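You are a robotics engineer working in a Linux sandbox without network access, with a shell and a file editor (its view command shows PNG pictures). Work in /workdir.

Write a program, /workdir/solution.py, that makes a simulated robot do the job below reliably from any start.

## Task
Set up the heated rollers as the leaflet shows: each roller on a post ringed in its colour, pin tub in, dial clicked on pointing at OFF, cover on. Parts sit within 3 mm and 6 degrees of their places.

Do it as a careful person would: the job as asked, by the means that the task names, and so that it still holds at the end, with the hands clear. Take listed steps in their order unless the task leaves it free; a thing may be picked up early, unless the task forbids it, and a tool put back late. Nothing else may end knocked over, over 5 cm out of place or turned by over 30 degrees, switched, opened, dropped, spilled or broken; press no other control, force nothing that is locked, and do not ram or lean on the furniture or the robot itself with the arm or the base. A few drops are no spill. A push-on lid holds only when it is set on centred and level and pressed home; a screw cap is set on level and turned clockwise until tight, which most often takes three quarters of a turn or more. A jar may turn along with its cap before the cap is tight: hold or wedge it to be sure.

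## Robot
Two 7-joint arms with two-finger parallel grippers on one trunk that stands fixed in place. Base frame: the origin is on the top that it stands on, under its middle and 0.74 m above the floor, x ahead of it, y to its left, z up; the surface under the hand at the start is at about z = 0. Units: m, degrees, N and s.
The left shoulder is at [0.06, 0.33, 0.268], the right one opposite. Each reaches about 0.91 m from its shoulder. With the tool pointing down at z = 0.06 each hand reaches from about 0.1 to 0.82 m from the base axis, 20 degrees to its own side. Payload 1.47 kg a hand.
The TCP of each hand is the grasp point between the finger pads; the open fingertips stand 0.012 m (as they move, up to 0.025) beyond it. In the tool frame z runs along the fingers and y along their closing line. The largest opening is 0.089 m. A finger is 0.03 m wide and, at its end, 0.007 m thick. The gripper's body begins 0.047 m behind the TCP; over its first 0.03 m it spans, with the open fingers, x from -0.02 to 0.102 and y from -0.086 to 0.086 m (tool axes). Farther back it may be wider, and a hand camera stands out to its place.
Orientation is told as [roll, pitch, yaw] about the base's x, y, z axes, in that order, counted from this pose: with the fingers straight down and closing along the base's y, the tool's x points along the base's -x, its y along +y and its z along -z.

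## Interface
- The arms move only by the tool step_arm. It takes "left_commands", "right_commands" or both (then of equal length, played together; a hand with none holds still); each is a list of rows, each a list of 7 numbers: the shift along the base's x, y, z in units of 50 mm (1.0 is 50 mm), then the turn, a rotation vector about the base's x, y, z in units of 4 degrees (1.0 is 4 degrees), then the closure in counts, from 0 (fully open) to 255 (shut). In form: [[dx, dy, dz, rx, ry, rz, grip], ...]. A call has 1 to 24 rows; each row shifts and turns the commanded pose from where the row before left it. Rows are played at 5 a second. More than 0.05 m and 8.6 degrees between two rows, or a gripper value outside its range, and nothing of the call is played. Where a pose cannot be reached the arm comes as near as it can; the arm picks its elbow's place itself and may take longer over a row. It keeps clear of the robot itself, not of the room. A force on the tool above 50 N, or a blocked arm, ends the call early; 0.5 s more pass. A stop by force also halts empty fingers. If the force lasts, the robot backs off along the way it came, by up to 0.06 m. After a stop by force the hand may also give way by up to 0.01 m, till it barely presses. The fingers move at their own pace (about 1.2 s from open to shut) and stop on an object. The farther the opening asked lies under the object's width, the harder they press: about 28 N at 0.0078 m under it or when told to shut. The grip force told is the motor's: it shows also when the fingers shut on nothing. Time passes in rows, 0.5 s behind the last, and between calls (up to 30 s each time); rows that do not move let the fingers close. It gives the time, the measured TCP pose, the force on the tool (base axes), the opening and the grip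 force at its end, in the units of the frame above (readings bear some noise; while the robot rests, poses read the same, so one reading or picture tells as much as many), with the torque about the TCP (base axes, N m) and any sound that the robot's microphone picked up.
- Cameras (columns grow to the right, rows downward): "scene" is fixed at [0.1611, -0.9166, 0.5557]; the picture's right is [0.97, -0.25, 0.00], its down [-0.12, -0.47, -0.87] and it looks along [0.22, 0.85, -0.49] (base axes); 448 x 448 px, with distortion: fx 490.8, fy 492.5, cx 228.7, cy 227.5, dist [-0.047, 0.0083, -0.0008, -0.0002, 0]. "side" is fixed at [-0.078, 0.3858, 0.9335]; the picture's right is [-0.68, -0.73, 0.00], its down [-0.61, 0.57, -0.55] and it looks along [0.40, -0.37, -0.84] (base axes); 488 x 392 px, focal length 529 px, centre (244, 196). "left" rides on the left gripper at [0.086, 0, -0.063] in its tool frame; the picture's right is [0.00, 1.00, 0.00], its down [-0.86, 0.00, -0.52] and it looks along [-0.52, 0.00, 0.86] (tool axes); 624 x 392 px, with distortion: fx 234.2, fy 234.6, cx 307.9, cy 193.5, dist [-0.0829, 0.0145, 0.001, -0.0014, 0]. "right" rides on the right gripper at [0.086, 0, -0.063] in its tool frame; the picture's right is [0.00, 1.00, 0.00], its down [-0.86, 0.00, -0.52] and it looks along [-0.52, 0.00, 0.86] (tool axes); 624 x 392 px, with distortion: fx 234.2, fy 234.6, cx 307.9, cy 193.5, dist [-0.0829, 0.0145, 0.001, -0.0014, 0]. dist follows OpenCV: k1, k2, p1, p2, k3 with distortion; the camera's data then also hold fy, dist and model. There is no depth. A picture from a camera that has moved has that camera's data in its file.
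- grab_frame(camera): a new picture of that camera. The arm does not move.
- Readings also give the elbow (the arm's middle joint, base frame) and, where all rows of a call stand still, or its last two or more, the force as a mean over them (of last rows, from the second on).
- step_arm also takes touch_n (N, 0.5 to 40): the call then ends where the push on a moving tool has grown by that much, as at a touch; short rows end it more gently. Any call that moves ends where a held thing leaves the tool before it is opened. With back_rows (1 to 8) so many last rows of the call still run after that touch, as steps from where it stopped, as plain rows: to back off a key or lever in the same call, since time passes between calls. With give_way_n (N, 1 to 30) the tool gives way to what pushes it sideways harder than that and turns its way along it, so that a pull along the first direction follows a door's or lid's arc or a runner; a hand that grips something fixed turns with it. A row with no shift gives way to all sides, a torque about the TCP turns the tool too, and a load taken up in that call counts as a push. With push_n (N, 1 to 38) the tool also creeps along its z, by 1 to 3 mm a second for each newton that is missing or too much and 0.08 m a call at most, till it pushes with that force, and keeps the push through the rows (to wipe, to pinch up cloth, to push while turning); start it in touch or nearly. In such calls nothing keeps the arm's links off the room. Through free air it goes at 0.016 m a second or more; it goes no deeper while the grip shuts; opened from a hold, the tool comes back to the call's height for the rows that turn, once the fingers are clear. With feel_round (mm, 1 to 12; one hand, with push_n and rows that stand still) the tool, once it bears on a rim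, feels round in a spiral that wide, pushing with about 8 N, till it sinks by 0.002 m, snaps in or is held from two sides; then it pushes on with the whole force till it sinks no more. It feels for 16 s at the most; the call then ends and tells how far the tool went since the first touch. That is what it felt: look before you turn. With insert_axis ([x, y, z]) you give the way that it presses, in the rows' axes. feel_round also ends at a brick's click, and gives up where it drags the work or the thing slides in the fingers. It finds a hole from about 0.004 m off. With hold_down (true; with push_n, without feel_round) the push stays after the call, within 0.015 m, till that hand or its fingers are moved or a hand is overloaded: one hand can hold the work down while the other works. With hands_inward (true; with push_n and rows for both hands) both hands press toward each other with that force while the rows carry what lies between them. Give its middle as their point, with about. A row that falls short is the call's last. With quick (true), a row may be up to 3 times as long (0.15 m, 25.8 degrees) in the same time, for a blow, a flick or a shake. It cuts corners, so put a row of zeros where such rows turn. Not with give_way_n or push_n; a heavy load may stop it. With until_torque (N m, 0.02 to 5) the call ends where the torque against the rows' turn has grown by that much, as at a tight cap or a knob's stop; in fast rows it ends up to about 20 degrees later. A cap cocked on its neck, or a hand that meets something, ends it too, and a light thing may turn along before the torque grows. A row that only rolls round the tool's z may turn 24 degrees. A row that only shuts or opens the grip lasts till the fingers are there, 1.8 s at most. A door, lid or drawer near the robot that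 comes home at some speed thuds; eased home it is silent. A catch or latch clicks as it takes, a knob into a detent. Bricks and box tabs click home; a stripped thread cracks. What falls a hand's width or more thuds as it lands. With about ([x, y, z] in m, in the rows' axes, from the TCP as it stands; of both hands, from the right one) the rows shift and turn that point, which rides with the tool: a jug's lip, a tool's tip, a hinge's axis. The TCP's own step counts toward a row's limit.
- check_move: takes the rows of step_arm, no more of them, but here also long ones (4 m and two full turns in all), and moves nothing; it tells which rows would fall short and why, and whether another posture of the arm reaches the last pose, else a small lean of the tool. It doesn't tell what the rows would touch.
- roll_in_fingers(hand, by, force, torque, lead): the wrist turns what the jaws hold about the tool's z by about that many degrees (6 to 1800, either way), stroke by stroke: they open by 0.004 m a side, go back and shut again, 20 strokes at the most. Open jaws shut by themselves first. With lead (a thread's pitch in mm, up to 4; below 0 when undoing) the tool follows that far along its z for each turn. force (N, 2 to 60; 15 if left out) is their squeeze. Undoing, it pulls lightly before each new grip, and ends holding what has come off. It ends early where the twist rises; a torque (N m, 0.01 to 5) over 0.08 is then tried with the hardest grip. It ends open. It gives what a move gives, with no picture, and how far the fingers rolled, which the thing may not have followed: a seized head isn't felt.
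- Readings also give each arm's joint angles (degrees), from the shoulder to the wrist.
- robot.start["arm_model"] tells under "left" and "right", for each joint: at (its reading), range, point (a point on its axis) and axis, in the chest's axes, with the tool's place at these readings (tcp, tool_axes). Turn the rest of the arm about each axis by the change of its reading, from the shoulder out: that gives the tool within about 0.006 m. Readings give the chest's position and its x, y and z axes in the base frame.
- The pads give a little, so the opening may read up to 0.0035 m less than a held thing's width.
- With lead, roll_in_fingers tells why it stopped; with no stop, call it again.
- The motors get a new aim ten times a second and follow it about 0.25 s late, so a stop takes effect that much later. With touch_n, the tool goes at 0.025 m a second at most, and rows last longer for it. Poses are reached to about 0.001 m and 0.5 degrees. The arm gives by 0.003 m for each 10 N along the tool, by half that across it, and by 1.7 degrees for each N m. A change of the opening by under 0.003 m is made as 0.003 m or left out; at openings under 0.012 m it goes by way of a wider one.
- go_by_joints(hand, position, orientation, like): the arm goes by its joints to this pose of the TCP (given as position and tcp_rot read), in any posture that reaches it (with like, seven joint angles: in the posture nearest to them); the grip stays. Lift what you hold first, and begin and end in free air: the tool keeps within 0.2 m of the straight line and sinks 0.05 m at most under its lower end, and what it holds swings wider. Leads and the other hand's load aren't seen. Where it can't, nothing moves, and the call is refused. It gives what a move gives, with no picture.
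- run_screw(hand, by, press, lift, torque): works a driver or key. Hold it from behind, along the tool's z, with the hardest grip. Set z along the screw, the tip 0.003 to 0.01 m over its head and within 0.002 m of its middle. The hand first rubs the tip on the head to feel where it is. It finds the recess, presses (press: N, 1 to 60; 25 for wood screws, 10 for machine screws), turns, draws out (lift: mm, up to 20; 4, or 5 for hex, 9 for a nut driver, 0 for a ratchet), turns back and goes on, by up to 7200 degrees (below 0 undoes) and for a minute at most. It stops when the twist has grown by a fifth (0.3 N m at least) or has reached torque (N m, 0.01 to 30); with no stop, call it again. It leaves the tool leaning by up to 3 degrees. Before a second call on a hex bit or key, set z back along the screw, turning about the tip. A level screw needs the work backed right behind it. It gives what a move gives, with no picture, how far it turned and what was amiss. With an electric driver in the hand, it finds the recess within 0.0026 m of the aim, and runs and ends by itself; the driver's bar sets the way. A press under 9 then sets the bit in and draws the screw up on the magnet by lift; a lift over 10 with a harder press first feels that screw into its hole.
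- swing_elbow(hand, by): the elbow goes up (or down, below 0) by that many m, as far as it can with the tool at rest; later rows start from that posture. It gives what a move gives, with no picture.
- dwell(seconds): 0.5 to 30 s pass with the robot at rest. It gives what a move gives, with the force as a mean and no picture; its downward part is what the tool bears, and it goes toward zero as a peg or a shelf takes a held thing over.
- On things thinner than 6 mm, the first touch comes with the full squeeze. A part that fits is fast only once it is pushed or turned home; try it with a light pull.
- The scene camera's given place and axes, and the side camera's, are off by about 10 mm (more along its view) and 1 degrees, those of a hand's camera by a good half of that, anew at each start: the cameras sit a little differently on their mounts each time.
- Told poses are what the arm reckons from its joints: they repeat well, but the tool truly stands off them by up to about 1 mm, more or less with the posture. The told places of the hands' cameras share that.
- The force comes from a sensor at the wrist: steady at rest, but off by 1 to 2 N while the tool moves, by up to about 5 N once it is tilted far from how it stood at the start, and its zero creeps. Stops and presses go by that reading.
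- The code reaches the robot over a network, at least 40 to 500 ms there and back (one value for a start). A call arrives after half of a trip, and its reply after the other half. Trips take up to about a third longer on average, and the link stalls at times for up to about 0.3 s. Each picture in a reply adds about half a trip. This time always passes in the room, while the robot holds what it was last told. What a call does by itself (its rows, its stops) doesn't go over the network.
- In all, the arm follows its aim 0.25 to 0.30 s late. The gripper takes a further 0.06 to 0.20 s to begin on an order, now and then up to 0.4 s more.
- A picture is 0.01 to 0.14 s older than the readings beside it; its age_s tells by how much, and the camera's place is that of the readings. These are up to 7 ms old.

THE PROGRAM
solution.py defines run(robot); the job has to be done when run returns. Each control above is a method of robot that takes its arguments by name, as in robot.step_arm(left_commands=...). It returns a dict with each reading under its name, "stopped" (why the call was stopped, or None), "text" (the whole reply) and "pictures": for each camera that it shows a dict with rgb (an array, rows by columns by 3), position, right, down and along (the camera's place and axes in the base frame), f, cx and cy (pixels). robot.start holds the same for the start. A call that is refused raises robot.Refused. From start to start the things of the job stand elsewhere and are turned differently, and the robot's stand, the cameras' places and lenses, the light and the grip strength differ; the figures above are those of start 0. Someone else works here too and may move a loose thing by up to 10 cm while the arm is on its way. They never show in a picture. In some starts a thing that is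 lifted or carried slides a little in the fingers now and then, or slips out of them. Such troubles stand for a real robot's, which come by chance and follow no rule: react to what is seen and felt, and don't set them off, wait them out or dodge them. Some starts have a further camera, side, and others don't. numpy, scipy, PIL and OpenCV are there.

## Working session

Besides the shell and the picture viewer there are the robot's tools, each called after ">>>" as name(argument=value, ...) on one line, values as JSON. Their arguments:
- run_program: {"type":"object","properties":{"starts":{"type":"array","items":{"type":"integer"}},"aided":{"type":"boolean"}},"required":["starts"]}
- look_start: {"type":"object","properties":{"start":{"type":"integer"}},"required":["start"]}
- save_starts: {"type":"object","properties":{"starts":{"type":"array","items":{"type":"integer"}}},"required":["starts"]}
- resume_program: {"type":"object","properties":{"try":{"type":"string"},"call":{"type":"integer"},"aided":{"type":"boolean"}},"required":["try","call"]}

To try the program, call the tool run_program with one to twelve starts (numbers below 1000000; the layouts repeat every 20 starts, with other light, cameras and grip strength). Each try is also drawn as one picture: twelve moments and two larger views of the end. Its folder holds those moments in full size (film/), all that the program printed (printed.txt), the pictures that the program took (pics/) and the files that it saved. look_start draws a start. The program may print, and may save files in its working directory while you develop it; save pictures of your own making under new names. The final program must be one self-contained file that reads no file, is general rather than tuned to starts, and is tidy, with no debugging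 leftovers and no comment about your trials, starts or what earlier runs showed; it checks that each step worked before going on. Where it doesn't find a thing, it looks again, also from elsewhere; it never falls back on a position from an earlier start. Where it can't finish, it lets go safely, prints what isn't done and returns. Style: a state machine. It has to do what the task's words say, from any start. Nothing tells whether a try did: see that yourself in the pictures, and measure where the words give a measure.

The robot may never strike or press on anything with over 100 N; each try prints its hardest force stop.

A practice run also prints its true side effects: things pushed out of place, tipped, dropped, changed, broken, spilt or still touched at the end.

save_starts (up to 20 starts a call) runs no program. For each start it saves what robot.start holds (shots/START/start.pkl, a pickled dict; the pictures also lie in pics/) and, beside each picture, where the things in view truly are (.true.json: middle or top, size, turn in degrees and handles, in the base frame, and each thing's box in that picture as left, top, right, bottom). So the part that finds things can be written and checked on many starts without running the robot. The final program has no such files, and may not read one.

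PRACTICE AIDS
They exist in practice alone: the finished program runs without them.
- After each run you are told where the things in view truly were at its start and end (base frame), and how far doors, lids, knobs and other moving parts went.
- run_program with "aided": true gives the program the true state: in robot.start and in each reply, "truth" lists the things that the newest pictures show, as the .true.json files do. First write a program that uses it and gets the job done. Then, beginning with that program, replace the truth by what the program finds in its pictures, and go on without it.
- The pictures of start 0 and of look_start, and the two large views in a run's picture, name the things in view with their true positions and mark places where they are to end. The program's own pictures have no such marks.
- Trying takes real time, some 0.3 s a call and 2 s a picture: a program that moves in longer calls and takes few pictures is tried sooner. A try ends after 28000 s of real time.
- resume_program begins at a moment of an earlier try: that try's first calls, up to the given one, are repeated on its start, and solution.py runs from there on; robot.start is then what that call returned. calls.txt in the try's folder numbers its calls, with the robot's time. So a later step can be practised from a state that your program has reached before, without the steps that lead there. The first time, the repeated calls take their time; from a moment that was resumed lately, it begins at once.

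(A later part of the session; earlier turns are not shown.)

```bash
cd /workdir/dev; cat src/80_job.py
```

```text
# ---------------------------------------------------------------- the job

MOST_STEPS, MOST_TROUBLES, MOST_INSERTIONS = 500, 14, 3
EASY_COST, STOP_COST, MOST_COST = 4.5, 2, 25
OVER_ROLLERS, ARMS_APART = 0.128, 0.04


class Job:
    """The state machine. Each state is a method that returns the next one; Trouble in any leads to recover."""

    def __init__(self, robot):
        self.arms = [Arm(robot, "right"), Arm(robot, "left")]
        self.world = World()
        self.arm, self.plan, self.doubtful, self.holding = self.arms[0], None, None, False
        self.surveys = self.troubles = self.insertions = 0
        self.inspected = self.confused = self.steep = False

    def run(self):
        state = self.clear_table_top
        for _ in range(MOST_STEPS):
            try:
                state = state()
            except (Trouble, ValueError) as trouble:  # ValueError comes from a fit that has nothing to go by.
                print(f"{state.__name__}: {trouble}")
                log('TROUBLE', trouble)
                self.troubles += 1
                state = self.recover if self.troubles <= MOST_TROUBLES + 3 * self.holding else None
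            if not state:
                break
        self.finish()

    # ---- moving and looking

    def other(self, arm):
        return self.arms[self.arms[0] is arm]

    def stand(self, arm, tight=False):
        """The robot's fixed parts, as wide as this arm has to keep off them."""
        own, other = [LEAST_KEEP_OUT] * 2 if tight else (OWN_KEEP_OUT, OTHER_KEEP_OUT)
        return MAST + arm.column(own) + self.other(arm).column(other)

    def obstacles(self, arm, things=ANY_CLUTTER):
        return self.stand(arm) + self.other(arm).links(ARMS_APART) + [TABLE, BACK_WALL, ANY_PART] + things

    def planner(self, part, tight=False):
        return Planner(self.world, part, {arm: self.stand(arm, tight) for arm in self.arms}, tight)

    def look(self):
        arm, other = self.arm, self.other(self.arm)
        return arm.look(MAST + arm.column() + arm.links()[:FOREARM.stop] + other.column() + other.links())

    def look_from(self, eye, target, headings=ALL_HEADINGS):
        """A list with the view from there; an empty one if the camera can't get there."""
        reached = self.arm.swing_to_any(view_poses(eye, target, headings), self.obstacles(self.arm))
        return [self.look()] if reached else []

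    def park(self, arm):
        place = np.array([0.33, 0.55 * np.sign(arm.chain.shoulder[1]), 0.36])
        tools = [Pose(place, roll.R @ TOOL_DOWN) for roll in ROLLS[::3]]
        if np.linalg.norm(arm.pose.p - place) > 0.02 and not arm.swing_to_any(tools, self.obstacles(arm)):
            raise Trouble(f"the {arm.side} arm finds no way aside")

    def use(self, arm):
        self.park(self.other(arm))
        self.arm = arm

    def withdraw(self):
        """Lift the hand, with what it holds, clear of everything on the table."""
        load = (self.plan.part.kind, self.plan.hold) if self.holding else ()
        if lift_needed(self.arm.pose, *load) > 0.003:
            hover, bend, top = way_up(self.arm.pose, self.steep, *load)
            self.arm.move(hover, 0.012)
            self.arm.move_through(bend, top)

    def reach_over(self, contact, things, hand_balls):
        """Swing to the top of a contact. Tells whether the robot would go down from there; if not, it is shunned."""
        arm = self.arm
        hover, bend, top = contact.way
        if (arm.swing(contact.posture, top, self.obstacles(arm, things), hand_balls)
                and arm.can_move(bend, hover, contact.tool)):
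            self.steep = contact.steep
            return True
        arm.shun(contact.tool, contact.posture)
        log('SHUN')
        return False

    def view_heater(self):
        """Look at the heater from all round and learn where it is; the first time, also how the camera sits."""
        arm, world, shift = self.arm, self.world, 0.4 * self.surveys
        side = np.sign(arm.chain.shoulder[1])
        eye = np.array([0.33, 0.05 * side, 0.46]) + 0.06 * np.sin([shift, 2 * shift, 0])
        views = self.look_from(eye, (0.31, 0, 0), np.radians([180, 170, 190, 0]))
        if not views:
            raise Trouble("there is no way to look at the heater")
        screens = [solid for part in world.parts if part.seat and part.kind is not COVER for solid in part.solids()]
        guesses = [pose for pose in (world.heater, spot_heater(views)) if pose]
        if not guesses:
            raise Trouble("the heater is not to be seen")
        pose = guesses[-1]
        if arm.camera.calibrated:
            fits = [fit_heater(guess, views, FLAT_SPREAD, screens) for guess in guesses]
            pose = max(fits, key=lambda fit: fit.support).pose
        for angle in side * (np.radians(135 + 90 * np.arange(4)) + shift):
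            eye = pose.p + 0.07 * np.array([np.cos(angle), np.sin(angle), 0]) + 0.33 * UP
            views += self.look_from(eye, pose.p + 0.04 * UP, angle + np.radians([0, -15, 15, -30, 30]))
        if arm.camera.calibrated:
            fit = fit_heater(pose, views, FLAT_SPREAD, screens)
        else:
            fit = calibrate(arm.camera, views, spot_heater(views) or pose)
            if fit.support < 0.7 or len(views) < 3:
                arm.camera = None
                raise Trouble("the pictures of the heater do not agree")
        log('heater', fit.pose.p, fit.pose.R[:2, 0], fit.support, arm.camera.correction)
        if fit.support > 0.4:
            world.place_heater(fit.pose)
        return views

    def view_side(self):
        """Look over this arm's half of the table, from other places each time."""
        side, views = np.sign(self.arm.chain.shoulder[1]), []
        middle = np.array([0.33, (0.30, 0.38, 0.24)[self.surveys % 3] * side, 0])
        for offset in circle(4) @ turn(UP * 0.5 * self.surveys) * (0.17, 0.24 * side, 0):
            views += self.look_from(middle + offset + 0.40 * UP, middle + 0.3 * offset)
        return views

    # ---- the part in the hand

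    def still_held(self):
        return abs(self.arm.opening - self.plan.part.kind.width) < 0.0045

    def measure_hold(self, view):
        """Learn from the view how the part sits in the fingers. Tells whether that is about as it was."""
        plan, kind = self.plan, self.plan.part.kind
        if not self.still_held():
            raise Trouble(f"the {kind.name} has slipped out")
        fit = fit_held(kind, view, plan.hold, 0.1 if self.insertions else 0.22)
        pose = kind is DIAL and DIAL.find_mark(fit.pose, [view], ()) or fit.pose
        slide = (plan.hold @ PADS).step_to(pose.inverse() @ view.tool @ PADS)
        log('hold', fit.hits, fit.expected, (slide[:3] * 1000).round(1), np.degrees(slide[3:]).round(1))
        plan.hold = pose.inverse() @ view.tool
        if plan.goal.seat and (fit.support < kind.least_support or kind.top_evidence(pose, [view], ()) < -0.8):
            raise Trouble(f"the {kind.name} is not in the fingers as it should be")
        return np.linalg.norm(slide[:3]) < 0.008 and np.linalg.norm(slide[3:]) < np.radians(8)

    def measure_heater(self, view):
        """Learn from the view exactly where the heater is. Tells whether it is about where it was."""
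        held = self.plan.part.kind.solids(view.tool @ self.plan.hold.inverse())
        screens = self.world.part_solids(self.plan.part) + held * (self.plan.part.kind is not COVER)
        fit = fit_heater(self.world.heater, [view], [0.002, 0.002, 4e-4, 1e-3, 1e-3, 0.005], screens)
        d = self.world.heater.step_to(fit.pose)
        log('heater sup %.2f' % fit.support, fit.expected, d[:3] * 1000, np.degrees(d[3:]))
        if fit.support > 0.4:
            self.world.place_heater(fit.pose)
        return fit.support > 0.25 or fit.expected.sum() < 40

    def tool_over_goal(self, height):
        return (self.world.heater @ self.plan.goal.seat).shifted(UP * height) @ self.plan.hold

    def height_over_goal(self):
        return self.arm.pose.p[2] - self.tool_over_goal(0).p[2]

    def nearest_arms(self, part):
        return sorted(self.arms, key=lambda arm: np.linalg.norm(arm.chain.shoulder - part.pose.p))

    def plan_to(self, part, goals, most_cost, tight=False):
        return self.planner(part, tight).plan(self.nearest_arms(part), goals, most_cost)

    def plan_via_spots(self, part, most_cost, stops, tight=False):
        """The first move of the cheapest way to a seat with at most so many stops on spots; None if there is none.
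        Its cost is that of the whole way."""
        world, start = self.world, part.pose
        best = self.plan_to(part, world.seat_goals(part.kind), most_cost, tight)
        for lying in (False, True)[:min(stops, 1 + (start.tilt > 45))]:
            left = (best.cost if best else most_cost) - STOP_COST
            first = self.plan_to(part, world.spot_goals(part, lying), left, tight)
            if first:
                part.pose = first.goal.pose
                rest = self.plan_via_spots(part, left - first.cost, int(lying))
                part.pose = start
                if rest:
                    best, first.cost = first, first.cost + STOP_COST + rest.cost
        return best

    # ---- states

    def clear_table_top(self):
        for arm in self.arms:
            if arm.pose.p[2] < 0.33:
                arm.move(arm.pose.shifted(UP * (0.33 - arm.pose.p[2])))
        return self.survey

    def survey(self):
        """Find the heater, what sits on it, and everything else on the table."""
        world, views = self.world, []
        try:
            for arm in sorted(self.arms, key=lambda arm: arm is not self.arm):
                self.use(arm)
                new_camera = arm.camera is None
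                own = self.view_heater() if new_camera or not views else []
                own += self.view_side()
                if new_camera:
                    world.place_heater(calibrate(arm.camera, own, world.heater).pose)
                views += own
        finally:
            self.surveys += 1
        world.forget_loose()
        world.check_seats(views)
        world.find_loose(views)
        self.inspected, self.confused = True, False
        return self.choose

    def inspect(self):
        """See from all round that what was put on the heater sits right."""
        self.inspected = self.world.check_seats(self.view_heater())
        if not self.inspected:
            raise Trouble("something does not sit right on the heater")
        return self.choose

    def choose(self):
        """Take the first of the parts now due that is easy to bring to its seat."""
        due = self.world.due_kinds()
        if due in ([], [COVER]) and not self.inspected:
            return self.inspect
        if not due:
            return None
        for part in self.world.due_parts():
            if not part.sure:
                self.doubtful = part
                return self.examine
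            self.plan = self.plan_to(part, self.world.seat_goals(part.kind), EASY_COST)
            if self.plan:
                return self.approach
        return self.choose_harder

    def choose_harder(self):
        """Allow awkward holds and a handier place on the way; then a squeeze past a column; then moving a neighbour."""
        parts = self.world.due_parts()
        if not parts:
            raise Trouble(f"no {self.world.due_kinds()[0].name} is to be seen")
        for arm in self.arms:
            self.park(arm)
        plans = chain((self.plan_via_spots(part, MOST_COST, 2, tight) for tight in (False, True) for part in parts),
                      (self.plan_to(part, self.world.spot_goals(part, part.pose.tilt > 45, parts), MOST_COST)
                       for part in self.world.neighbours(parts)))
        self.plan = next(filter(None, plans), None)
        if not self.plan:
            for arm in self.arms:
                arm.failures.clear()
            raise Trouble(f"no {parts[0].kind.name} can be reached")
        return self.approach

    def examine(self):
        """Look at the ends of a part whose top has not been seen yet, till it is clear which way up it is."""
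        part, kind, screens, views = self.doubtful, self.doubtful.kind, self.world.screens(self.doubtful), []
        self.use(self.nearest_arms(part)[0])
        for tools in end_view_poses(part, screens):
            if self.arm.swing_to_any(tools, self.obstacles(self.arm, self.world.solids())):
                views.append(self.look())
                fits = [refit_part(kind, way, views, screens) for way in kind.ways_up(part.pose)]
                evidence = [kind.top_evidence(fit.pose, views, screens) for fit in fits]
                log('examine', np.round(evidence, 2), [round(fit.support, 2) for fit in fits])
                if fits[np.argmax(evidence)].support > 0.4:
                    part.pose = fits[np.argmax(evidence)].pose
                    if max(evidence) > 0.5:
                        break
        part.sure = True
        return self.choose

    def approach(self):
        """Bring the open hand over the part and see exactly where it is."""
        plan, part, kind, arm = self.plan, self.plan.part, self.plan.part.kind, self.plan.arm
        self.use(arm)
        arm.grip(kind.width + SLACK)
        if not self.reach_over(plan.contact, self.world.solids(), HAND_BALLS):
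            return self.choose
        arm.move_through(*plan.contact.way[::-1])
        view, screens = self.look(), self.world.screens(part)
        fit = refit_part(kind, part.pose, [view], screens)
        d = part.pose.step_to(fit.pose)
        evidence = kind.top_evidence(fit.pose, [view], screens)
        log('refit sup %.2f' % fit.support, fit.expected, d[:3] * 1000, np.degrees(d[3:]), 'ev %.1f' % evidence)
        if fit.support < 0.4:
            raise Trouble(f"the {kind.name} is no longer where it was")
        if evidence < -0.6:
            part.pose = kind.ways_up(fit.pose)[-1]
            self.withdraw()
            return self.choose
        part.pose = fit.pose
        marked = kind is DIAL and DIAL.find_mark(fit.pose, [view], screens)
        if marked:
            log('mark', np.degrees(fit.pose.step_to(marked)[3:]))
            plan.hold, part.pose = marked.inverse() @ fit.pose @ plan.hold, marked
        return self.grasp

    def grasp(self):
        arm, kind = self.arm, self.plan.part.kind
        tool = self.plan.part.pose @ self.plan.hold
        self.inspected = self.inspected and kind is COVER
        self.world.dial_clicked &= kind is not DIAL
        arm.move(hover_over(tool, self.steep))
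        arm.feel(tool, 4)
        short = tool.local(arm.pose.p)
        if np.linalg.norm(short) > 0.006:
            arm.shun(tool)
            raise Trouble(f"the fingers met something on their way to the {kind.name}")
        self.plan.hold = self.plan.hold @ Pose(short * (1, 0, 1))
        arm.grip(0)
        if not self.still_held():
            arm.shun(tool)
            raise Trouble(f"the fingers did not close on the {kind.name}")
        self.holding, self.insertions, self.plan.part.seat, arm.heard = True, 0, None, ""
        return self.carry

    def carry(self):
        """Lift the part and bring it over its goal, turned as suits the arm."""
        plan, arm, kind = self.plan, self.arm, self.plan.part.kind
        self.withdraw()
        for roll, contact in self.planner(plan.part).leaves(arm, plan.hold, plan.goal)[:8]:
            if self.reach_over(contact, self.world.solids(plan.part), load_balls(kind, plan.hold)):
                plan.hold = ROLLS[roll] @ plan.hold
                return self.align if plan.goal.seat else self.set_aside
        raise Trouble(f"there is no way to carry the {kind.name}")

    def align(self):
        """Come down over the seat in steps, each time seeing where the part and the heater are."""
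        kind, seat = self.plan.part.kind, self.plan.goal.seat
        high, low = OVER_ROLLERS - seat.p[2], kind.mouth + 0.008
        for height in (high, low) if self.height_over_goal() > high else (low,):
            self.arm.move(self.tool_over_goal(height), 0.015)
            view = self.look()
            if not self.measure_hold(view):
                return self.carry
            if not self.measure_heater(view) and height == high:
                raise Trouble("the heater is no longer where it was")
        self.arm.move(self.tool_over_goal(kind.mouth + 0.005))
        return self.insert

    def insert(self):
        """Lower the part by touch till it is home; if it catches on a rim, feel round for the way in."""
        arm, kind = self.arm, self.plan.part.kind
        self.insertions += 1
        self.inspected = False
        if not arm.feel(self.tool_over_goal(max(0.001, kind.mouth - 0.010)), 12, 0.0015):
            arm.feel(self.tool_over_goal(-0.002), 8, 0.003)
        log('height', self.height_over_goal())
        home = max(0.004, 0.2 * kind.mouth)
        if self.height_over_goal() > home:
            arm.stay(3, push_n=10, feel_round=5, insert_axis=[0, 0, -1])
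            log('height', self.height_over_goal())
        if self.height_over_goal() < home:
            return self.point_dial if kind is DIAL else self.release
        arm.move(arm.pose.shifted(UP * (kind.mouth + 0.008 - self.height_over_goal())), 0.004)
        if self.insertions == MOST_INSERTIONS:
            raise Trouble(f"the {kind.name} does not go home")
        return self.align

    def point_dial(self):
        """Leave the dial on its spindle and see from above where it points; turn it till that is OFF."""
        arm, part, tool = self.arm, self.plan.part, self.arm.pose
        part.pose = seat = self.world.heater @ self.plan.goal.seat
        self.holding = False
        for turns_left in (3, 2, 1, 0):
            arm.grip(DIAL.width + SLACK)
            self.withdraw()
            views, screens = [self.look()], self.world.screens(part)
            fit = fit_part(DIAL, seat.shifted(0.002 * UP), views, screens, 0.001, 0.05, (4, 3, 2))
            marked = DIAL.find_mark(fit.pose, views, screens)
            log('point', fit.support, seat.step_to(fit.pose)[:3] * 1000, marked and np.degrees(seat.step_to(marked)[3:]))
            if fit.support < 0.5 or not marked:
                raise Trouble("the dial does not sit on its spindle")
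            off = seat.step_to(marked)[5]
            arm.move_through(*way_up(tool, self.steep)[1::-1])
            if abs(off) < np.radians(1.5 if turns_left else 4) or "snap" in arm.heard:
                return self.click
            if turns_left:
                arm.feel(tool, 4)
                arm.grip(0)
                tool = seat @ Pose(R=turn(-UP * off)) @ seat.inverse() @ arm.pose
                arm.move(tool)
        raise Trouble("the dial does not stay pointing at OFF")

    def click(self):
        """Press the dial with the closed fingertips till it snaps on."""
        arm, seat = self.arm, self.plan.part.pose
        arm.grip(0)
        lowest = arm.pose.at([np.clip(-0.3 * arm.pose.R[2, 0], -0.015, 0.015), 0, tip_reach(0)])
        tool = arm.pose.shifted(seat.at(UP * DIAL.height) - lowest)
        arm.move(tool.shifted(0.008 * UP), 0.006)
        for newtons in (28, 38):
            if "snap" not in arm.heard:
                arm.feel(tool.shifted(-0.022 * UP), newtons, 0.001)
                arm.move(tool.shifted(0.008 * UP), 0.006)
        self.world.dial_clicked = "snap" in arm.heard
        if not self.world.dial_clicked:
            raise Trouble("the dial does not click on")
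        return self.release

    def set_aside(self):
        plan, arm = self.plan, self.arm
        arm.move_through(*way_up(plan.goal.pose @ plan.hold, self.steep)[1::-1])
        if not self.measure_hold(self.look()):
            return self.carry
        tool = plan.goal.pose @ plan.hold
        arm.move(hover_over(tool, self.steep))
        if not arm.feel(tool.shifted(-0.003 * UP), 3):
            arm.feel(tool.shifted(-0.04 * UP), 3, 0.002)
        return self.release

    def release(self):
        part, goal = self.plan.part, self.plan.goal
        self.arm.grip(part.kind.width + SLACK)
        self.holding = False
        part.seat, part.pose = goal.seat, self.world.heater @ goal.seat if goal.seat else goal.pose
        self.withdraw()
        if self.confused:
            return self.survey
        return self.inspect if goal.seat and not self.world.is_seated(part, [self.look()]) else self.choose

    def recover(self):
        """Get the hand empty and clear of the table, then look everything over."""
        arm, self.confused = self.arm, True
        arm.stay(3)
        self.holding = self.holding and self.still_held()
        if not self.holding and self.plan:
            arm.grip(max(arm.opening, self.plan.part.kind.width + SLACK))
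        with suppress(Trouble):
            self.withdraw()
        return self.put_back if self.holding else self.survey

    def put_back(self):
        """Find a free place for the part in the hand; failing that, take it back the way that it came."""
        plan, world, kind = self.plan, self.world, self.plan.part.kind
        planner = self.planner(plan.part)
        for goal in world.spot_goals(plan.part, False) + world.spot_goals(plan.part, True) + [plan.part]:
            if planner.leaves(self.arm, plan.hold, goal):
                plan.goal = goal
                return self.carry
        if not self.reach_over(plan.contact, world.solids(plan.part), load_balls(kind, plan.hold)):
            raise Trouble(f"there is no place for the {kind.name}")
        self.arm.shun(plan.contact.tool)
        plan.goal = Part(kind, plan.contact.tool @ plan.hold.inverse())
        return self.set_aside

    # ---- the end

    def let_go(self):
        if self.holding:
            self.arm.feel(self.arm.pose.shifted(-UP * self.arm.pose.p[2]), 4, 0.015)
            self.arm.grip(self.plan.part.kind.width + SLACK)
            self.holding = False
        self.withdraw()

    def finish(self):
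        """Set down what is still in the hand, take the hands away and tell what is left to do."""
        for step in [self.let_go] + [partial(self.park, arm) for arm in self.arms]:
            try:
                step()
            except Trouble as trouble:
                print(f"finish: {trouble}")
        left = [kind.name for kind in KINDS for seat in kind.seats if self.world.is_free(seat)]
        print("Not done: " + ", ".join(left) if left else "The heated rollers are set up.")


def run(robot):
    Job(robot).run()
```

```bash
cd /workdir/dev; cat src/30_view.py src/70_world.py
```

```text
# ---------------------------------------------------------------- pictures

# Each colour's hue with its spread, and the saturations from which it counts at all and in full; glare pales some.
HUES = {"pink": (336, 19, 0.18, 0.30), "purple": (266, 24, 0.22, 0.34), "teal": (181, 24, 0.20, 0.32),
        "yellow": (45, 10, 0.54, 0.66), "wood": (29, 13, 0.19, 0.31), "blue": (220, 15, 0.49, 0.61)}
GLARE_HUES = {"pink": (320, 30, 0.07, 0.13), "purple": (268, 16, 0.16, 0.23)}
LEVELS = 160


def ramp(value, low, high):
    return np.clip((value - low) / (high - low), 0, 1)


def neutral_gain(pictures):
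    """Channel gains that turn the pale parts of these pictures grey."""
    pixels = np.concatenate([picture["rgb"][::3, ::3].reshape(-1, 3) for picture in pictures]) / 255
    top = pixels.max(1)
    pale = pixels[(top > 0.5) & (top < 0.98) & (top - pixels.min(1) < 0.25 * top)]
    if len(pale) < 100:
        return np.ones(3)
    return 1 / np.median(pale / pale.mean(1, keepdims=True), axis=0)


class Camera:
    """What is learnt about one hand camera: its colour cast and how it truly sits on its mount."""

    def __init__(self, gain):
        self.gain = gain
        self.correction = np.zeros(6)
        self.calibrated = False


class View:
    """One picture of a hand camera. tool is the TCP's pose; links are the robot's solids that may show in it."""

    def __init__(self, picture, camera, tool, opening, links=()):
        self.camera, self.tool, self.opening, self.links = camera, tool, opening, links
        self.rgb = np.ascontiguousarray(picture["rgb"], np.uint8)
        axes = np.c_[picture["right"], picture["down"], picture["along"]]
        self.told = Pose(picture["position"], Rotation.from_matrix(axes).as_matrix())
        self.focal = np.array([picture["f"], picture.get("fy", picture["f"])], float)
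        self.centre = np.array([picture["cx"], picture["cy"]], float)
        self.dist = np.array(picture.get("dist", np.zeros(5)), float)
        self.size = np.array(self.rgb.shape[1::-1])
        self.cache = {}

    def eye(self, correction=None):
        correction = self.camera.correction if correction is None else correction
        return self.told @ Pose(correction[:3], turn(correction[3:]))

    def project(self, points, eye=None):
        q = (eye or self.eye()).local(points)
        depth = np.maximum(q[..., 2], 1e-3)
        x, y = q[..., 0] / depth, q[..., 1] / depth
        k1, k2, p1, p2, k3 = self.dist
        r = np.minimum(x * x + y * y, 4.0)
        bend = 1 + r * (k1 + r * (k2 + r * k3))
        return np.stack([x * bend + 2 * p1 * x * y + p2 * (r + 2 * x * x),
                         y * bend + p1 * (r + 2 * y * y) + 2 * p2 * x * y], -1) * self.focal + self.centre

    def on_level(self, pixels, z):
        """Where the pixels' lines of sight meet the height z."""
        matrix = np.array([[self.focal[0], 0, self.centre[0]], [0, self.focal[1], self.centre[1]], [0, 0, 1]])
        plain = cv2.undistortPoints(np.array(pixels, float).reshape(-1, 1, 2), matrix, self.dist).reshape(-1, 2)
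        eye = self.eye()
        rays = np.c_[plain, np.ones(len(plain))] @ eye.R.T
        return eye.p + rays * ((z - eye.p[2]) / np.minimum(rays[:, 2], -1e-3))[:, None]

    def channel(self, name):
        """The picture of one quality of the pixels, in LEVELS steps to 1."""
        if name not in self.cache:
            self.cache[name] = np.uint8(np.clip(self.compute(name) * LEVELS + 0.5, 0, 255))
        return self.cache[name]

    def compute(self, name):
        if name == "roller":
            return np.max([self.channel(colour) for colour in ("pink", "purple", "teal")], 0) / LEVELS
        if name == "black":
            dark = cv2.morphologyEx(self.channel("dark"), cv2.MORPH_CLOSE, np.ones((5, 5)))
            return ramp(cv2.morphologyEx(dark, cv2.MORPH_TOPHAT, np.ones((51, 51))) / LEVELS, 0.1, 0.25)
        if name == "spark":
            return cv2.morphologyEx(self.channel("white"), cv2.MORPH_TOPHAT, np.ones((7, 7))) / LEVELS
        colours = cv2.GaussianBlur(self.rgb * np.float32(self.camera.gain / 255), (0, 0), 0.7)
        hue, saturation, value = cv2.split(cv2.cvtColor(colours, cv2.COLOR_RGB2HSV))
        if name == "white":
            return value * (1 - saturation)
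        if name == "dark":
            return -0.5 * np.log((value + 0.06) / 1.2)
        if name == "grey":
            return ramp(saturation, 0.36, 0.26) * ramp(value, 0.1, 0.16)
        if name == "pale":
            return ramp(saturation, 0.36, 0.26) * ramp(value, 0.55, 0.7)

        def likeness(middle, spread, least, most):
            off = np.abs((hue - middle + 180) % 360 - 180)
            return ramp(off, spread + 4, spread - 4) * ramp(saturation, least, most)

        plain = likeness(*HUES[name]) * ramp(value, 0.05, 0.10)
        return np.maximum(plain, likeness(*GLARE_HUES[name]) * ramp(value, 0.72, 0.84)) if name in GLARE_HUES else plain

    def free(self):
        """255 where the picture is neither hidden by the robot nor at its border."""
        key = ("free", self.camera.calibrated)
        if key not in self.cache:
            rows, columns = self.size[::-1] // 8
            ground = self.on_level(grid(np.arange(rows), np.arange(columns))[:, ::-1] * 8 + 3.5, 0)
            hidden = np.zeros(len(ground), bool)
            for link in self.links:
                hidden |= crosses(link, ground, self.eye().p, 0)
            mask = cv2.resize(np.uint8(~hidden).reshape(rows, columns), tuple(self.size), 0, 0, 0, cv2.INTER_NEAREST)
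            for solid in finger_solids(self.opening) + PALM_SOLIDS:
                pixels = np.clip(self.project(self.tool.at(solid.corners())), -2000, 2000)
                cv2.fillConvexPoly(mask, cv2.convexHull(np.round(pixels).astype(np.int32)), 0)
            width = 5 if self.camera.calibrated else 41
            mask = cv2.erode(mask, np.ones((width, width), np.uint8))
            mask[:3], mask[-3:], mask[:, :3], mask[:, -3:] = 0, 0, 0, 0
            self.cache[key] = mask * 255
        return self.cache[key]

    def is_free(self, pixels):
        return sample(self.free(), pixels) > 252

    def read_pixels(self, name, pixels):
        """A channel's values at these pixels; with "colour", their red, green and blue."""
        if name == "colour":
            return sample(self.rgb, pixels) * (self.camera.gain / 255)
        return sample(self.channel(name), pixels) / np.float32(LEVELS)

    def read(self, name, points):
        return self.read_pixels(name, self.project(points))

    def sees(self, points, solids=(), margin=0.0005):
        """Which points lie in the picture with none of the solids before them."""
        seen = self.is_free(self.project(points))
        eye = self.eye().p
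        for solid in solids:
            index = np.flatnonzero(seen)
            if len(index):
                seen[index] = ~crosses(solid, points[index], eye, margin)
        return seen


def crosses(solid, points, eye, margin):
    """Whether the lines from the points to the eye pass through the solid."""
    start, end = solid.pose.local(points), solid.pose.local(eye)
    along = end - start
    along[np.abs(along) < 1e-9] = 1e-9
    round_solid = isinstance(solid, Cylinder)
    half = (solid.half[[0, 0, 1]] if round_solid else solid.half) + margin
    first, second = (-half - start) / along, (half - start) / along
    enter, leave = np.minimum(first, second).max(1), np.maximum(first, second).min(1)
    if round_solid:
        a, b = (along[:, :2] ** 2).sum(1), (along[:, :2] * start[:, :2]).sum(1)
        root = np.sqrt(np.maximum(b * b - a * ((start[:, :2] ** 2).sum(1) - half[0] ** 2), 0))
        enter, leave = np.maximum(enter, (-b - root) / a), np.minimum(leave, (-b + root) / a)
    return np.maximum(enter, 0.002 / np.linalg.norm(along, axis=1)) < np.minimum(leave, 1)


def sample(image, pixels):
    flat = np.clip(pixels.reshape(-1, 2), -9, 9999).astype(np.float32)
    count = len(flat)
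    flat = np.concatenate([flat, np.zeros((1024 - count % 1024, 2), np.float32)]).reshape(-1, 1024, 2)
    values = cv2.remap(image, flat, None, cv2.INTER_LINEAR, borderMode=cv2.BORDER_REPLICATE)
    return values.reshape((-1,) + image.shape[2:])[:count].reshape(pixels.shape[:-1] + image.shape[2:])


class Outline:
    """Points on a thing's edge in its own frame, with the edge's direction, the way out of it,
    and the channel that is higher inside than outside; with "colour", any change across the edge counts."""

    def __init__(self, points, tangents, outward, channel):
        self.points, self.channel = points, channel
        self.tangents = np.broadcast_to(tangents, points.shape)
        self.outward = np.broadcast_to(outward, points.shape)


def disc_outline(centre, radius, channel, count=24):
    ring = circle(count)
    return Outline(centre + ring * radius, np.cross(UP, ring), ring, channel)


def line_outline(start, end, outward, channel, count):
    share = np.linspace(0.06, 0.94, count)[:, None]
    return Outline(start + share * (end - start), unit(end - start), np.array(outward, float), channel)


def cylinder_outlines(eye, radius, low, high, channel, ends=(True, True), bevel=0.001):
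    """The silhouette of a cylinder on the z axis as seen from eye."""
    ring = circle(28)
    facing, distance = ring @ eye > radius, np.hypot(eye[0], eye[1])
    outlines = []
    for z, sign, wanted in ((low, -1, ends[0]), (high, 1, ends[1])):
        rim = ring[facing != (sign * (eye[2] - z) > 0)]
        if wanted and len(rim):
            from_side = np.abs(rim @ eye - radius)[:, None] > abs(eye[2] - z)
            points = rim * radius + UP * z - bevel * np.where(from_side, rim, sign * UP)
            outlines.append(Outline(points, np.cross(UP, rim), rim + sign * UP, channel))
    if distance > radius * 1.05:
        for sign in (-1, 1):
            side = turn(UP * sign * np.arccos(radius / distance)) @ unit([eye[0], eye[1], 0])
            count = int(np.clip((high - low) / 0.005, 3, 12))
            outlines.append(line_outline(side * radius + UP * low, side * radius + UP * high, side, channel, count))
    return outlines


def end_outlines(eye, radius, z, sign):
    """The edge between a cylinder's wall and its end at height z, if that end faces the eye."""
    ring = circle(28)[circle(28) @ eye > radius]
    facing = sign * (eye[2] - z) > 0.01 and len(ring)
    return [Outline(ring * radius + UP * z, np.cross(UP, ring), ring, "colour")] if facing else []


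def box_outlines(eye, low, high, channel, spacing=0.004):
    """The silhouette of an upright box as seen from eye."""
    bounds = np.array([low, high], float)
    outlines = []
    for i, j, k in ((0, 1, 2), (1, 2, 0), (2, 0, 1)):
        for side_i, side_j in grid((0, 1), (0, 1)):
            outward, start = np.zeros(3), bounds[0].copy()
            outward[[i, j]] = 2 * side_i - 1, 2 * side_j - 1
            start[[i, j]] = bounds[side_i, i], bounds[side_j, j]
            facing = (eye - start) * outward > 0
            if facing[i] != facing[j]:
                end = start.copy()
                end[k] = bounds[1, k]
                outlines.append(line_outline(start, end, outward, channel, int((end[k] - start[k]) / spacing) + 1))
    return outlines


def rectangle_outlines(frame, half, channel):
    """The edges of a rectangle that lies in the frame's x-y plane."""
    outlines = []
    for i, sign in grid((0, 1), (-1, 1)):
        outward, along = frame.R[:, i] * sign, frame.R[:, 1 - i] * half[1 - i]
        middle = frame.p + outward * half[i]
        outlines.append(line_outline(middle - along, middle + along, outward, channel, 24))
    return outlines


class Silhouette:
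    """The points of a thing's outlines that a view should show, with their pixels and the way out across them."""

    def __init__(self, view, pose, outlines, solids=()):
        self.view = view
        points, tangents, outward = (np.concatenate([getattr(o, name) for o in outlines])
                                     for name in ("points", "tangents", "outward"))
        seen = view.sees(pose.at(points), solids)
        self.points, self.channels = points[seen], np.concatenate([[o.channel] * len(o.points) for o in outlines])[seen]
        self.least = np.where(np.isin(self.channels, list(HUES)), 0.35, 0.07)
        probes = pose.at([points, points + 1e-4 * tangents, points + 1e-4 * outward])
        self.pixels, ahead, beyond = view.project(probes)[:, seen]
        self.normals = unit((ahead - self.pixels)[:, ::-1] * (1, -1))
        self.normals *= np.where(((beyond - self.pixels) * self.normals).sum(1) < 0, -1, 1)[:, None]

    def drop(self, pixels, gap):
        """How much each point's channel falls across its row of pixels, from gap inside to gap outside."""
        drop, out = np.zeros(pixels.shape[:2]), gap * self.normals[:, None]
        for name in np.unique(self.channels):
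            own = self.channels == name
            inside, outside = self.view.read_pixels(name, np.array([pixels[own] - out[own], pixels[own] + out[own]]))
            if name == "colour":
                drop[own] = np.linalg.norm(inside - outside, axis=2) / np.sqrt((inside + outside).sum(2) + 0.5)
            else:
                drop[own] = inside - outside
        return drop

    def contrast(self, points, gap):
        """How sharp the outline is in the picture, for each of several places of its points."""
        drop = self.drop(self.view.project(points).transpose(1, 0, 2), gap)
        return np.clip(drop / (2.5 * self.least[:, None]), -0.5, 1).sum(0)


def search(pose, outlines, views, steps, solids=(), pivot=None, gap=1.5):
    """The pose at which the views show the sharpest outline, of those that these steps of the pivot give."""
    frame = pose @ (pivot or Pose(R=pose.R.T))
    turns, scores = turn(steps[:, 3:]), -0.01 * np.linalg.norm(steps, axis=1)
    for view in views:
        silhouette = Silhouette(view, pose, outlines(pose.local(view.eye().p)), solids)
        points = frame.local(pose.at(silhouette.points))
        scores += silhouette.contrast(frame.at(points @ turns.transpose(0, 2, 1) + steps[:, None, :3]), gap)
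    best = scores.argmax()
    return frame @ Pose(steps[best, :3], turns[best]) @ frame.inverse() @ pose


def span(half, step):
    return np.arange(-half, half + step / 2, step)


class Edges:
    """Where a view shows the edges that a thing at this pose should have, searched within reach pixels."""

    def __init__(self, view, pose, outlines, reach, solids=()):
        silhouette = Silhouette(view, pose, outlines, solids)
        points, pixels, normals = silhouette.points, silhouette.pixels, silhouette.normals
        self.view, self.expected = view, len(points)

        offsets = span(reach, 0.5)
        drop = sum(silhouette.drop(pixels[:, None] + offsets[:, None] * normals[:, None], gap) for gap in (1, 1.5))
        best = np.argmax(drop * (1 - 0.4 * (offsets / reach) ** 2), 1)
        strong = drop[np.arange(len(best)), best] / 2 > silhouette.least

        # The colour's change across the edge, summed up, places it to a fraction of a pixel.
        found = offsets[best]
        for _ in range(2):
            across = found[:, None] + span(2.25, 0.5)
            colours = view.read_pixels("colour", pixels[:, None] + across[..., None] * normals[:, None])
            outside = colours[:, -2:].mean(1, keepdims=True)
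            change = colours[:, :2].mean(1, keepdims=True) - outside
            share = ((colours - outside) * change).sum(2) / ((change ** 2).sum(2) + 1e-6)
            found = found + np.clip(0.5 * share.sum(1) - 2.5, -1, 1)
        good = strong & view.is_free(pixels + (found[:, None] + 1) * normals)
        self.points, self.normals = points[good], normals[good]
        self.targets = ((pixels * normals).sum(1) + found)[good]

    def misfit(self, pose, eye=None):
        return (self.view.project(pose.at(self.points), eye) * self.normals).sum(1) - self.targets


class Fit:
    """A pose drawn onto the edges of several views. support is the share of its outline that they show."""

    def __init__(self, pose, outlines, views, spread, solids=(), reaches=(6, 4, 2.5, 2), pivot=None):
        """spread is how far the pose may be off, along and about the axes of the pivot, a frame on the thing;
        without one, along and about those of the base."""
        pivot = pivot or Pose(R=pose.R.T)
        start = pose @ pivot

        def prior(step):
            return (start.step_to(pose.nudged(step) @ pivot).reshape(2, 3) @ start.R).ravel() / spread

        for reach in reaches:
            edges = [Edges(view, pose, outlines(pose.local(view.eye().p)), reach, solids) for view in views]
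            step = solve_robust(lambda x: np.concatenate([e.misfit(pose.nudged(x)) for e in edges]),
                                np.zeros(6), prior, 0.6 * reach, 3)
            pose = pose.nudged(step)
        self.pose = pose
        self.hits = np.array([(np.abs(e.misfit(pose)) < 1.2).sum() for e in edges])
        self.expected = np.array([e.expected for e in edges])
        self.support = self.hits.sum() / max(self.expected.sum(), 12)


# ---------------------------------------------------------------- what is known of the table

NEIGHBOURLY = 0.12


class Part:
    """A part at a pose. seat is its place on the heater if it sits there; sure tells that its top has been seen."""

    def __init__(self, kind, pose, seat=None, sure=True):
        self.kind, self.pose, self.seat, self.sure = kind, pose, seat, sure

    def solids(self):
        return self.kind.solids(self.pose)


class World:
    def __init__(self):
        self.heater, self.parts, self.dial_clicked = None, [], False
        self.furnishings, self.boards, self.spots = [], [], []

    def place_heater(self, pose):
        self.heater = Pose.flat(*pose.p[:2], np.arctan2(pose.R[1, 0], pose.R[0, 0]))
        for part in self.parts:
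            if part.seat:
                part.pose = self.heater @ part.seat

    def part_solids(self, without=None):
        return [solid for part in self.parts if part is not without for solid in part.solids()]

    def solids(self, without=None):
        return self.furnishings + heater_solids(self.heater) + self.part_solids(without)

    def screens(self, part):
        """What may hide the part from a camera: not the clear cover, nor a post within the part."""
        solids = self.furnishings + heater_solids(self.heater)
        solids += [solid for other in self.parts if other is not part and other.kind is not COVER
                   for solid in other.solids()]
        return [solid for solid in solids if part.solids()[0].distance(solid.pose.p) > 0]

    def due_kinds(self):
        """The kinds that are still wanted for the leaflet's first unfinished step."""
        return next(filter(None, ([kind for kind in step if self.seat_goals(kind)] for step in STEPS)), [])

    def loose(self, kinds):
        parts = [part for part in self.parts if part.kind in kinds and not part.seat]
        return sorted(parts, key=lambda part: (kinds.index(part.kind), part.pose.tilt))

    def due_parts(self):
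        """The loose parts that are wanted next. Any that lie on the heater come first, before they are hemmed in."""
        parts, body = self.loose(self.due_kinds()), heater_solids(self.heater)[0]
        return [part for part in parts if body.distance(np.r_[part.solids()[0].pose.p[:2], BODY_TOP / 2]) < 0] or parts

    def neighbours(self, parts):
        """The other parts close to these that may be moved, the nearest first."""
        middles = np.array([part.solids()[0].pose.p for part in parts])
        gaps = {other: distances(other.solids(), middles, 0.2).min() for other in self.parts
                if other not in parts and (other.kind in ROLLERS or not other.seat)}
        return [other for other in sorted(gaps, key=gaps.get) if gaps[other] < NEIGHBOURLY]

    def is_free(self, seat):
        return all(part.seat is not seat for part in self.parts)

    def seat_goals(self, kind):
        return [Part(kind, self.heater @ seat, seat) for seat in kind.seats if self.is_free(seat)]

    def spot_goals(self, part, lying, far_from=()):
        """The part on a few bare places with room for the hand: upright, or lying with its top toward the robot."""
        kind = part.kind
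        room = distances(self.solids(part), self.spots + UP * 0.03, 0.11) - part.solids()[0].radius
        room *= distances([other.solids()[0] for other in far_from], self.spots, 1) > NEIGHBOURLY + kind.height / 2
        cost = np.linalg.norm(self.spots - (0.38, np.clip(part.pose.p[1], -0.25, 0.25), 0), axis=1) - 3 * room
        spots = []
        for i in np.argsort(cost):
            if room[i] > 0.015 and all(np.linalg.norm(self.spots[i] - spot) > 0.08 for spot in spots):
                spots.append(self.spots[i])
        if not lying:
            return [Part(kind, Pose(spot)) for spot in spots[:4]]
        return [Part(kind, Pose(spot + UP * kind.radius, turn(-Y_AXIS * np.pi / 2)) @ Pose(-UP * kind.height / 2))
                for spot in spots[:4]]

    def is_seated(self, part, views):
        """Whether the views show this part sitting on its seat."""
        kind, screens = part.kind, self.screens(part)
        fit = Fit(part.pose, kind.seat_outlines, views, [0.002] * 3 + [0.002, 0.002, 0.02], screens, (5, 3, 2))
        marked = kind.find_mark(fit.pose, views, screens)
        off = part.pose.step_to(marked or fit.pose)
        log('seated?', kind.name, 'sup %.2f' % fit.support, fit.expected, kind.confirm(fit.pose, views, screens), off[:3] * 1000, np.degrees(off[3:]))
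        return (fit.support > 0.5 and (part in self.parts or kind.confirm(fit.pose, views, screens))
                and marked is not None and np.linalg.norm(off[:3]) < 0.003
                and (len(kind.alike) == len(ROLLS) or abs(off[5]) < np.radians(6)))

    def check_seats(self, views):
        """Go by the views as to what sits on the heater. Tells whether all is as it was thought to be."""
        before = {part.seat for part in self.parts}
        covered = not self.seat_goals(COVER)
        for kind in KINDS[3:] if covered else KINDS[:-1]:
            known = [part for part in self.parts if part.kind is kind and part.seat]
            for part in known + self.seat_goals(kind) * (kind is not DIAL or self.dial_clicked):
                seated = self.is_seated(part, views)
                self.parts = [other for other in self.parts if other is not part] + [part] * bool(seated)
        return before - {None} == {part.seat for part in self.parts} - {None}

    def forget_loose(self):
        self.parts = [part for part in self.parts if part.seat]

    def find_loose(self, views):
        furnishings, boards, spots = find_furnishings(views, self.heater)
        if len(furnishings + boards) >= len(self.furnishings + self.boards):
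            self.furnishings, self.boards, self.spots = furnishings, boards, spots
        fixed = self.furnishings + heater_solids(self.heater)
        for kind in KINDS:
            missing, others = len(self.seat_goals(kind)), self.part_solids()
            for pose in find_parts(kind, missing, views, self.heater, fixed, others) if missing else ():
                self.parts.append(Part(kind, pose, sure=kind.top_evidence(pose, views, fixed + others) > 1))
        log('FOUND', [(p.kind.name[:4], p.pose.p.round(3).tolist(), round(p.pose.tilt), p.sure) for p in self.parts if not p.seat])
```

```bash
cd /workdir/dev; ls ../runs/027_start503 | head -30; ls ../runs/027_start503/s*.pkl | tr '\n' ' ' | cut -c1-1500; W=220 ./lg 027_start503 0 5000 'check|hold|heater sup|refit|height' | grep -E 'TROUBLE|FOUND|state' | tail -50
```

```text
calls.txt
film
film.png
log.txt
pics
printed.txt
s001.pkl
s002.pkl
s003.pkl
s004.pkl
s005.pkl
s006.pkl
s007.pkl
s008.pkl
s009.pkl
s010.pkl
s011.pkl
s012.pkl
s013.pkl
s014.pkl
s015.pkl
s016.pkl
s017.pkl
s018.pkl
s019.pkl
s020.pkl
s021.pkl
s022.pkl
s023.pkl
s024.pkl
../runs/027_start503/s001.pkl ../runs/027_start503/s002.pkl ../runs/027_start503/s003.pkl ../runs/027_start503/s004.pkl ../runs/027_start503/s005.pkl ../runs/027_start503/s006.pkl ../runs/027_start503/s007.pkl ../runs/027_start503/s008.pkl ../runs/027_start503/s009.pkl ../runs/027_start503/s010.pkl ../runs/027_start503/s011.pkl ../runs/027_start503/s012.pkl ../runs/027_start503/s013.pkl ../runs/027_start503/s014.pkl ../runs/027_start503/s015.pkl ../runs/027_start503/s016.pkl ../runs/027_start503/s017.pkl ../runs/027_start503/s018.pkl ../runs/027_start503/s019.pkl ../runs/027_start503/s020.pkl ../runs/027_start503/s021.pkl ../runs/027_start503/s022.pkl ../runs/027_start503/s023.pkl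 ../runs/027_start503/s024.pkl ../runs/027_start503/s025.pkl ../runs/027_start503/s026.pkl ../runs/027_start503/s027.pkl ../runs/027_start503/s028.pkl ../runs/027_start503/s029.pkl ../runs/027_start503/s030.pkl ../runs/027_start503/s031.pkl ../runs/027_start503/s032.pkl ../runs/027_start503/s033.pkl ../runs/027_start503/s034.pkl ../runs/027_start503/s035.pkl ../runs/027_start503/s036.pkl ../runs/027_start503/s037.pkl ../runs/027_start503/s038.pkl ../runs/027_start503/s039.pkl ../runs/027_start503/s040.pkl ../runs/027_start503/s041.pkl ../runs/027_start503/s042.pkl ../runs/027_start503/s043.pkl ../runs/027_start503/s044.pkl ../runs/027_start503/s045.pkl ../runs/027_start503/s046.pkl ../runs/027_start503/s047.pkl ../runs/027_start503/s048.pkl ../runs/027_start503/s049.pkl ../runs/027_start503/s050.pkl 
[83] FOUND [('pink', [0.212, 0.249, 0.019], 90, np.False_), ('pink', [0.422, 0.249, 0.008], 0, np.True_), ('pink', [0.362, 0.143, 0.008], 0, np.True_), ('purp', [0.258, 0.183, 0.008], 0, np.True_), ('purp', [0.261, 0.07,
[559] TROUBLE the pink roller is no longer where it was
[618] FOUND [('pink', [0.478, 0.213, 0.027], 90, np.False_), ('teal', [0.32, 0.049, 0.008], 0, np.True_), ('pin ', [0.243, -0.457, 0.008], 0, np.True_), ('dial', [0.267, -0.56, 0.008], 0, np.True_), ('cove', [0.399, -0.5
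[828] TROUBLE the right hand did not arrive (stopped in row 4 (right hand): the held thing left the tool
[887] FOUND [('dial', [0.268, -0.56, 0.008], 0, np.True_), ('cove', [0.399, -0.501, 0.008], 0, True)]
[887] TROUBLE no pin tub is to be seen
[970] FOUND [('dial', [0.537, -0.286, 0.026], 103, np.False_), ('cove', [0.399, -0.501, 0.008], 0, True)]
[970] TROUBLE no pin tub is to be seen
[1056] FOUND [('dial', [0.267, -0.56, 0.008], 0, np.True_), ('cove', [0.399, -0.501, 0.008], 0, True)]
[1056] TROUBLE no pin tub is to be seen
[1137] FOUND [('dial', [0.267, -0.56, 0.008], 0, np.True_), ('cove', [0.399, -0.501, 0.008], 0, True)]
[1137] TROUBLE no pin tub is to be seen
[1222] TROUBLE need at least one array to concatenate
[1276] FOUND [('dial', [0.268, -0.56, 0.008], 0, np.True_), ('cove', [0.399, -0.501, 0.008], 0, True)]
[1276] TROUBLE no pin tub is to be seen
[1349] FOUND [('dial', [0.267, -0.56, 0.008], 0, np.False_), ('cove', [0.399, -0.501, 0.008], 0, True)]
[1349] TROUBLE no pin tub is to be seen
[1433] FOUND [('pin ', [0.256, -0.486, 0.008], 0, np.True_), ('dial', [0.534, -0.052, 0.054], 99, np.False_), ('cove', [0.399, -0.501, 0.008], 0, True)]
[1508] TROUBLE no dial can be reached
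[1572] FOUND [('dial', [0.267, -0.56, 0.008], 0, np.True_), ('cove', [0.399, -0.501, 0.008], 0, True)]
[1680] TROUBLE the right hand did not arrive (stopped in row 5 (right hand): the held thing left the tool
[1745] FOUND [('cove', [0.4, -0.5, 0.008], 0, True)]
```

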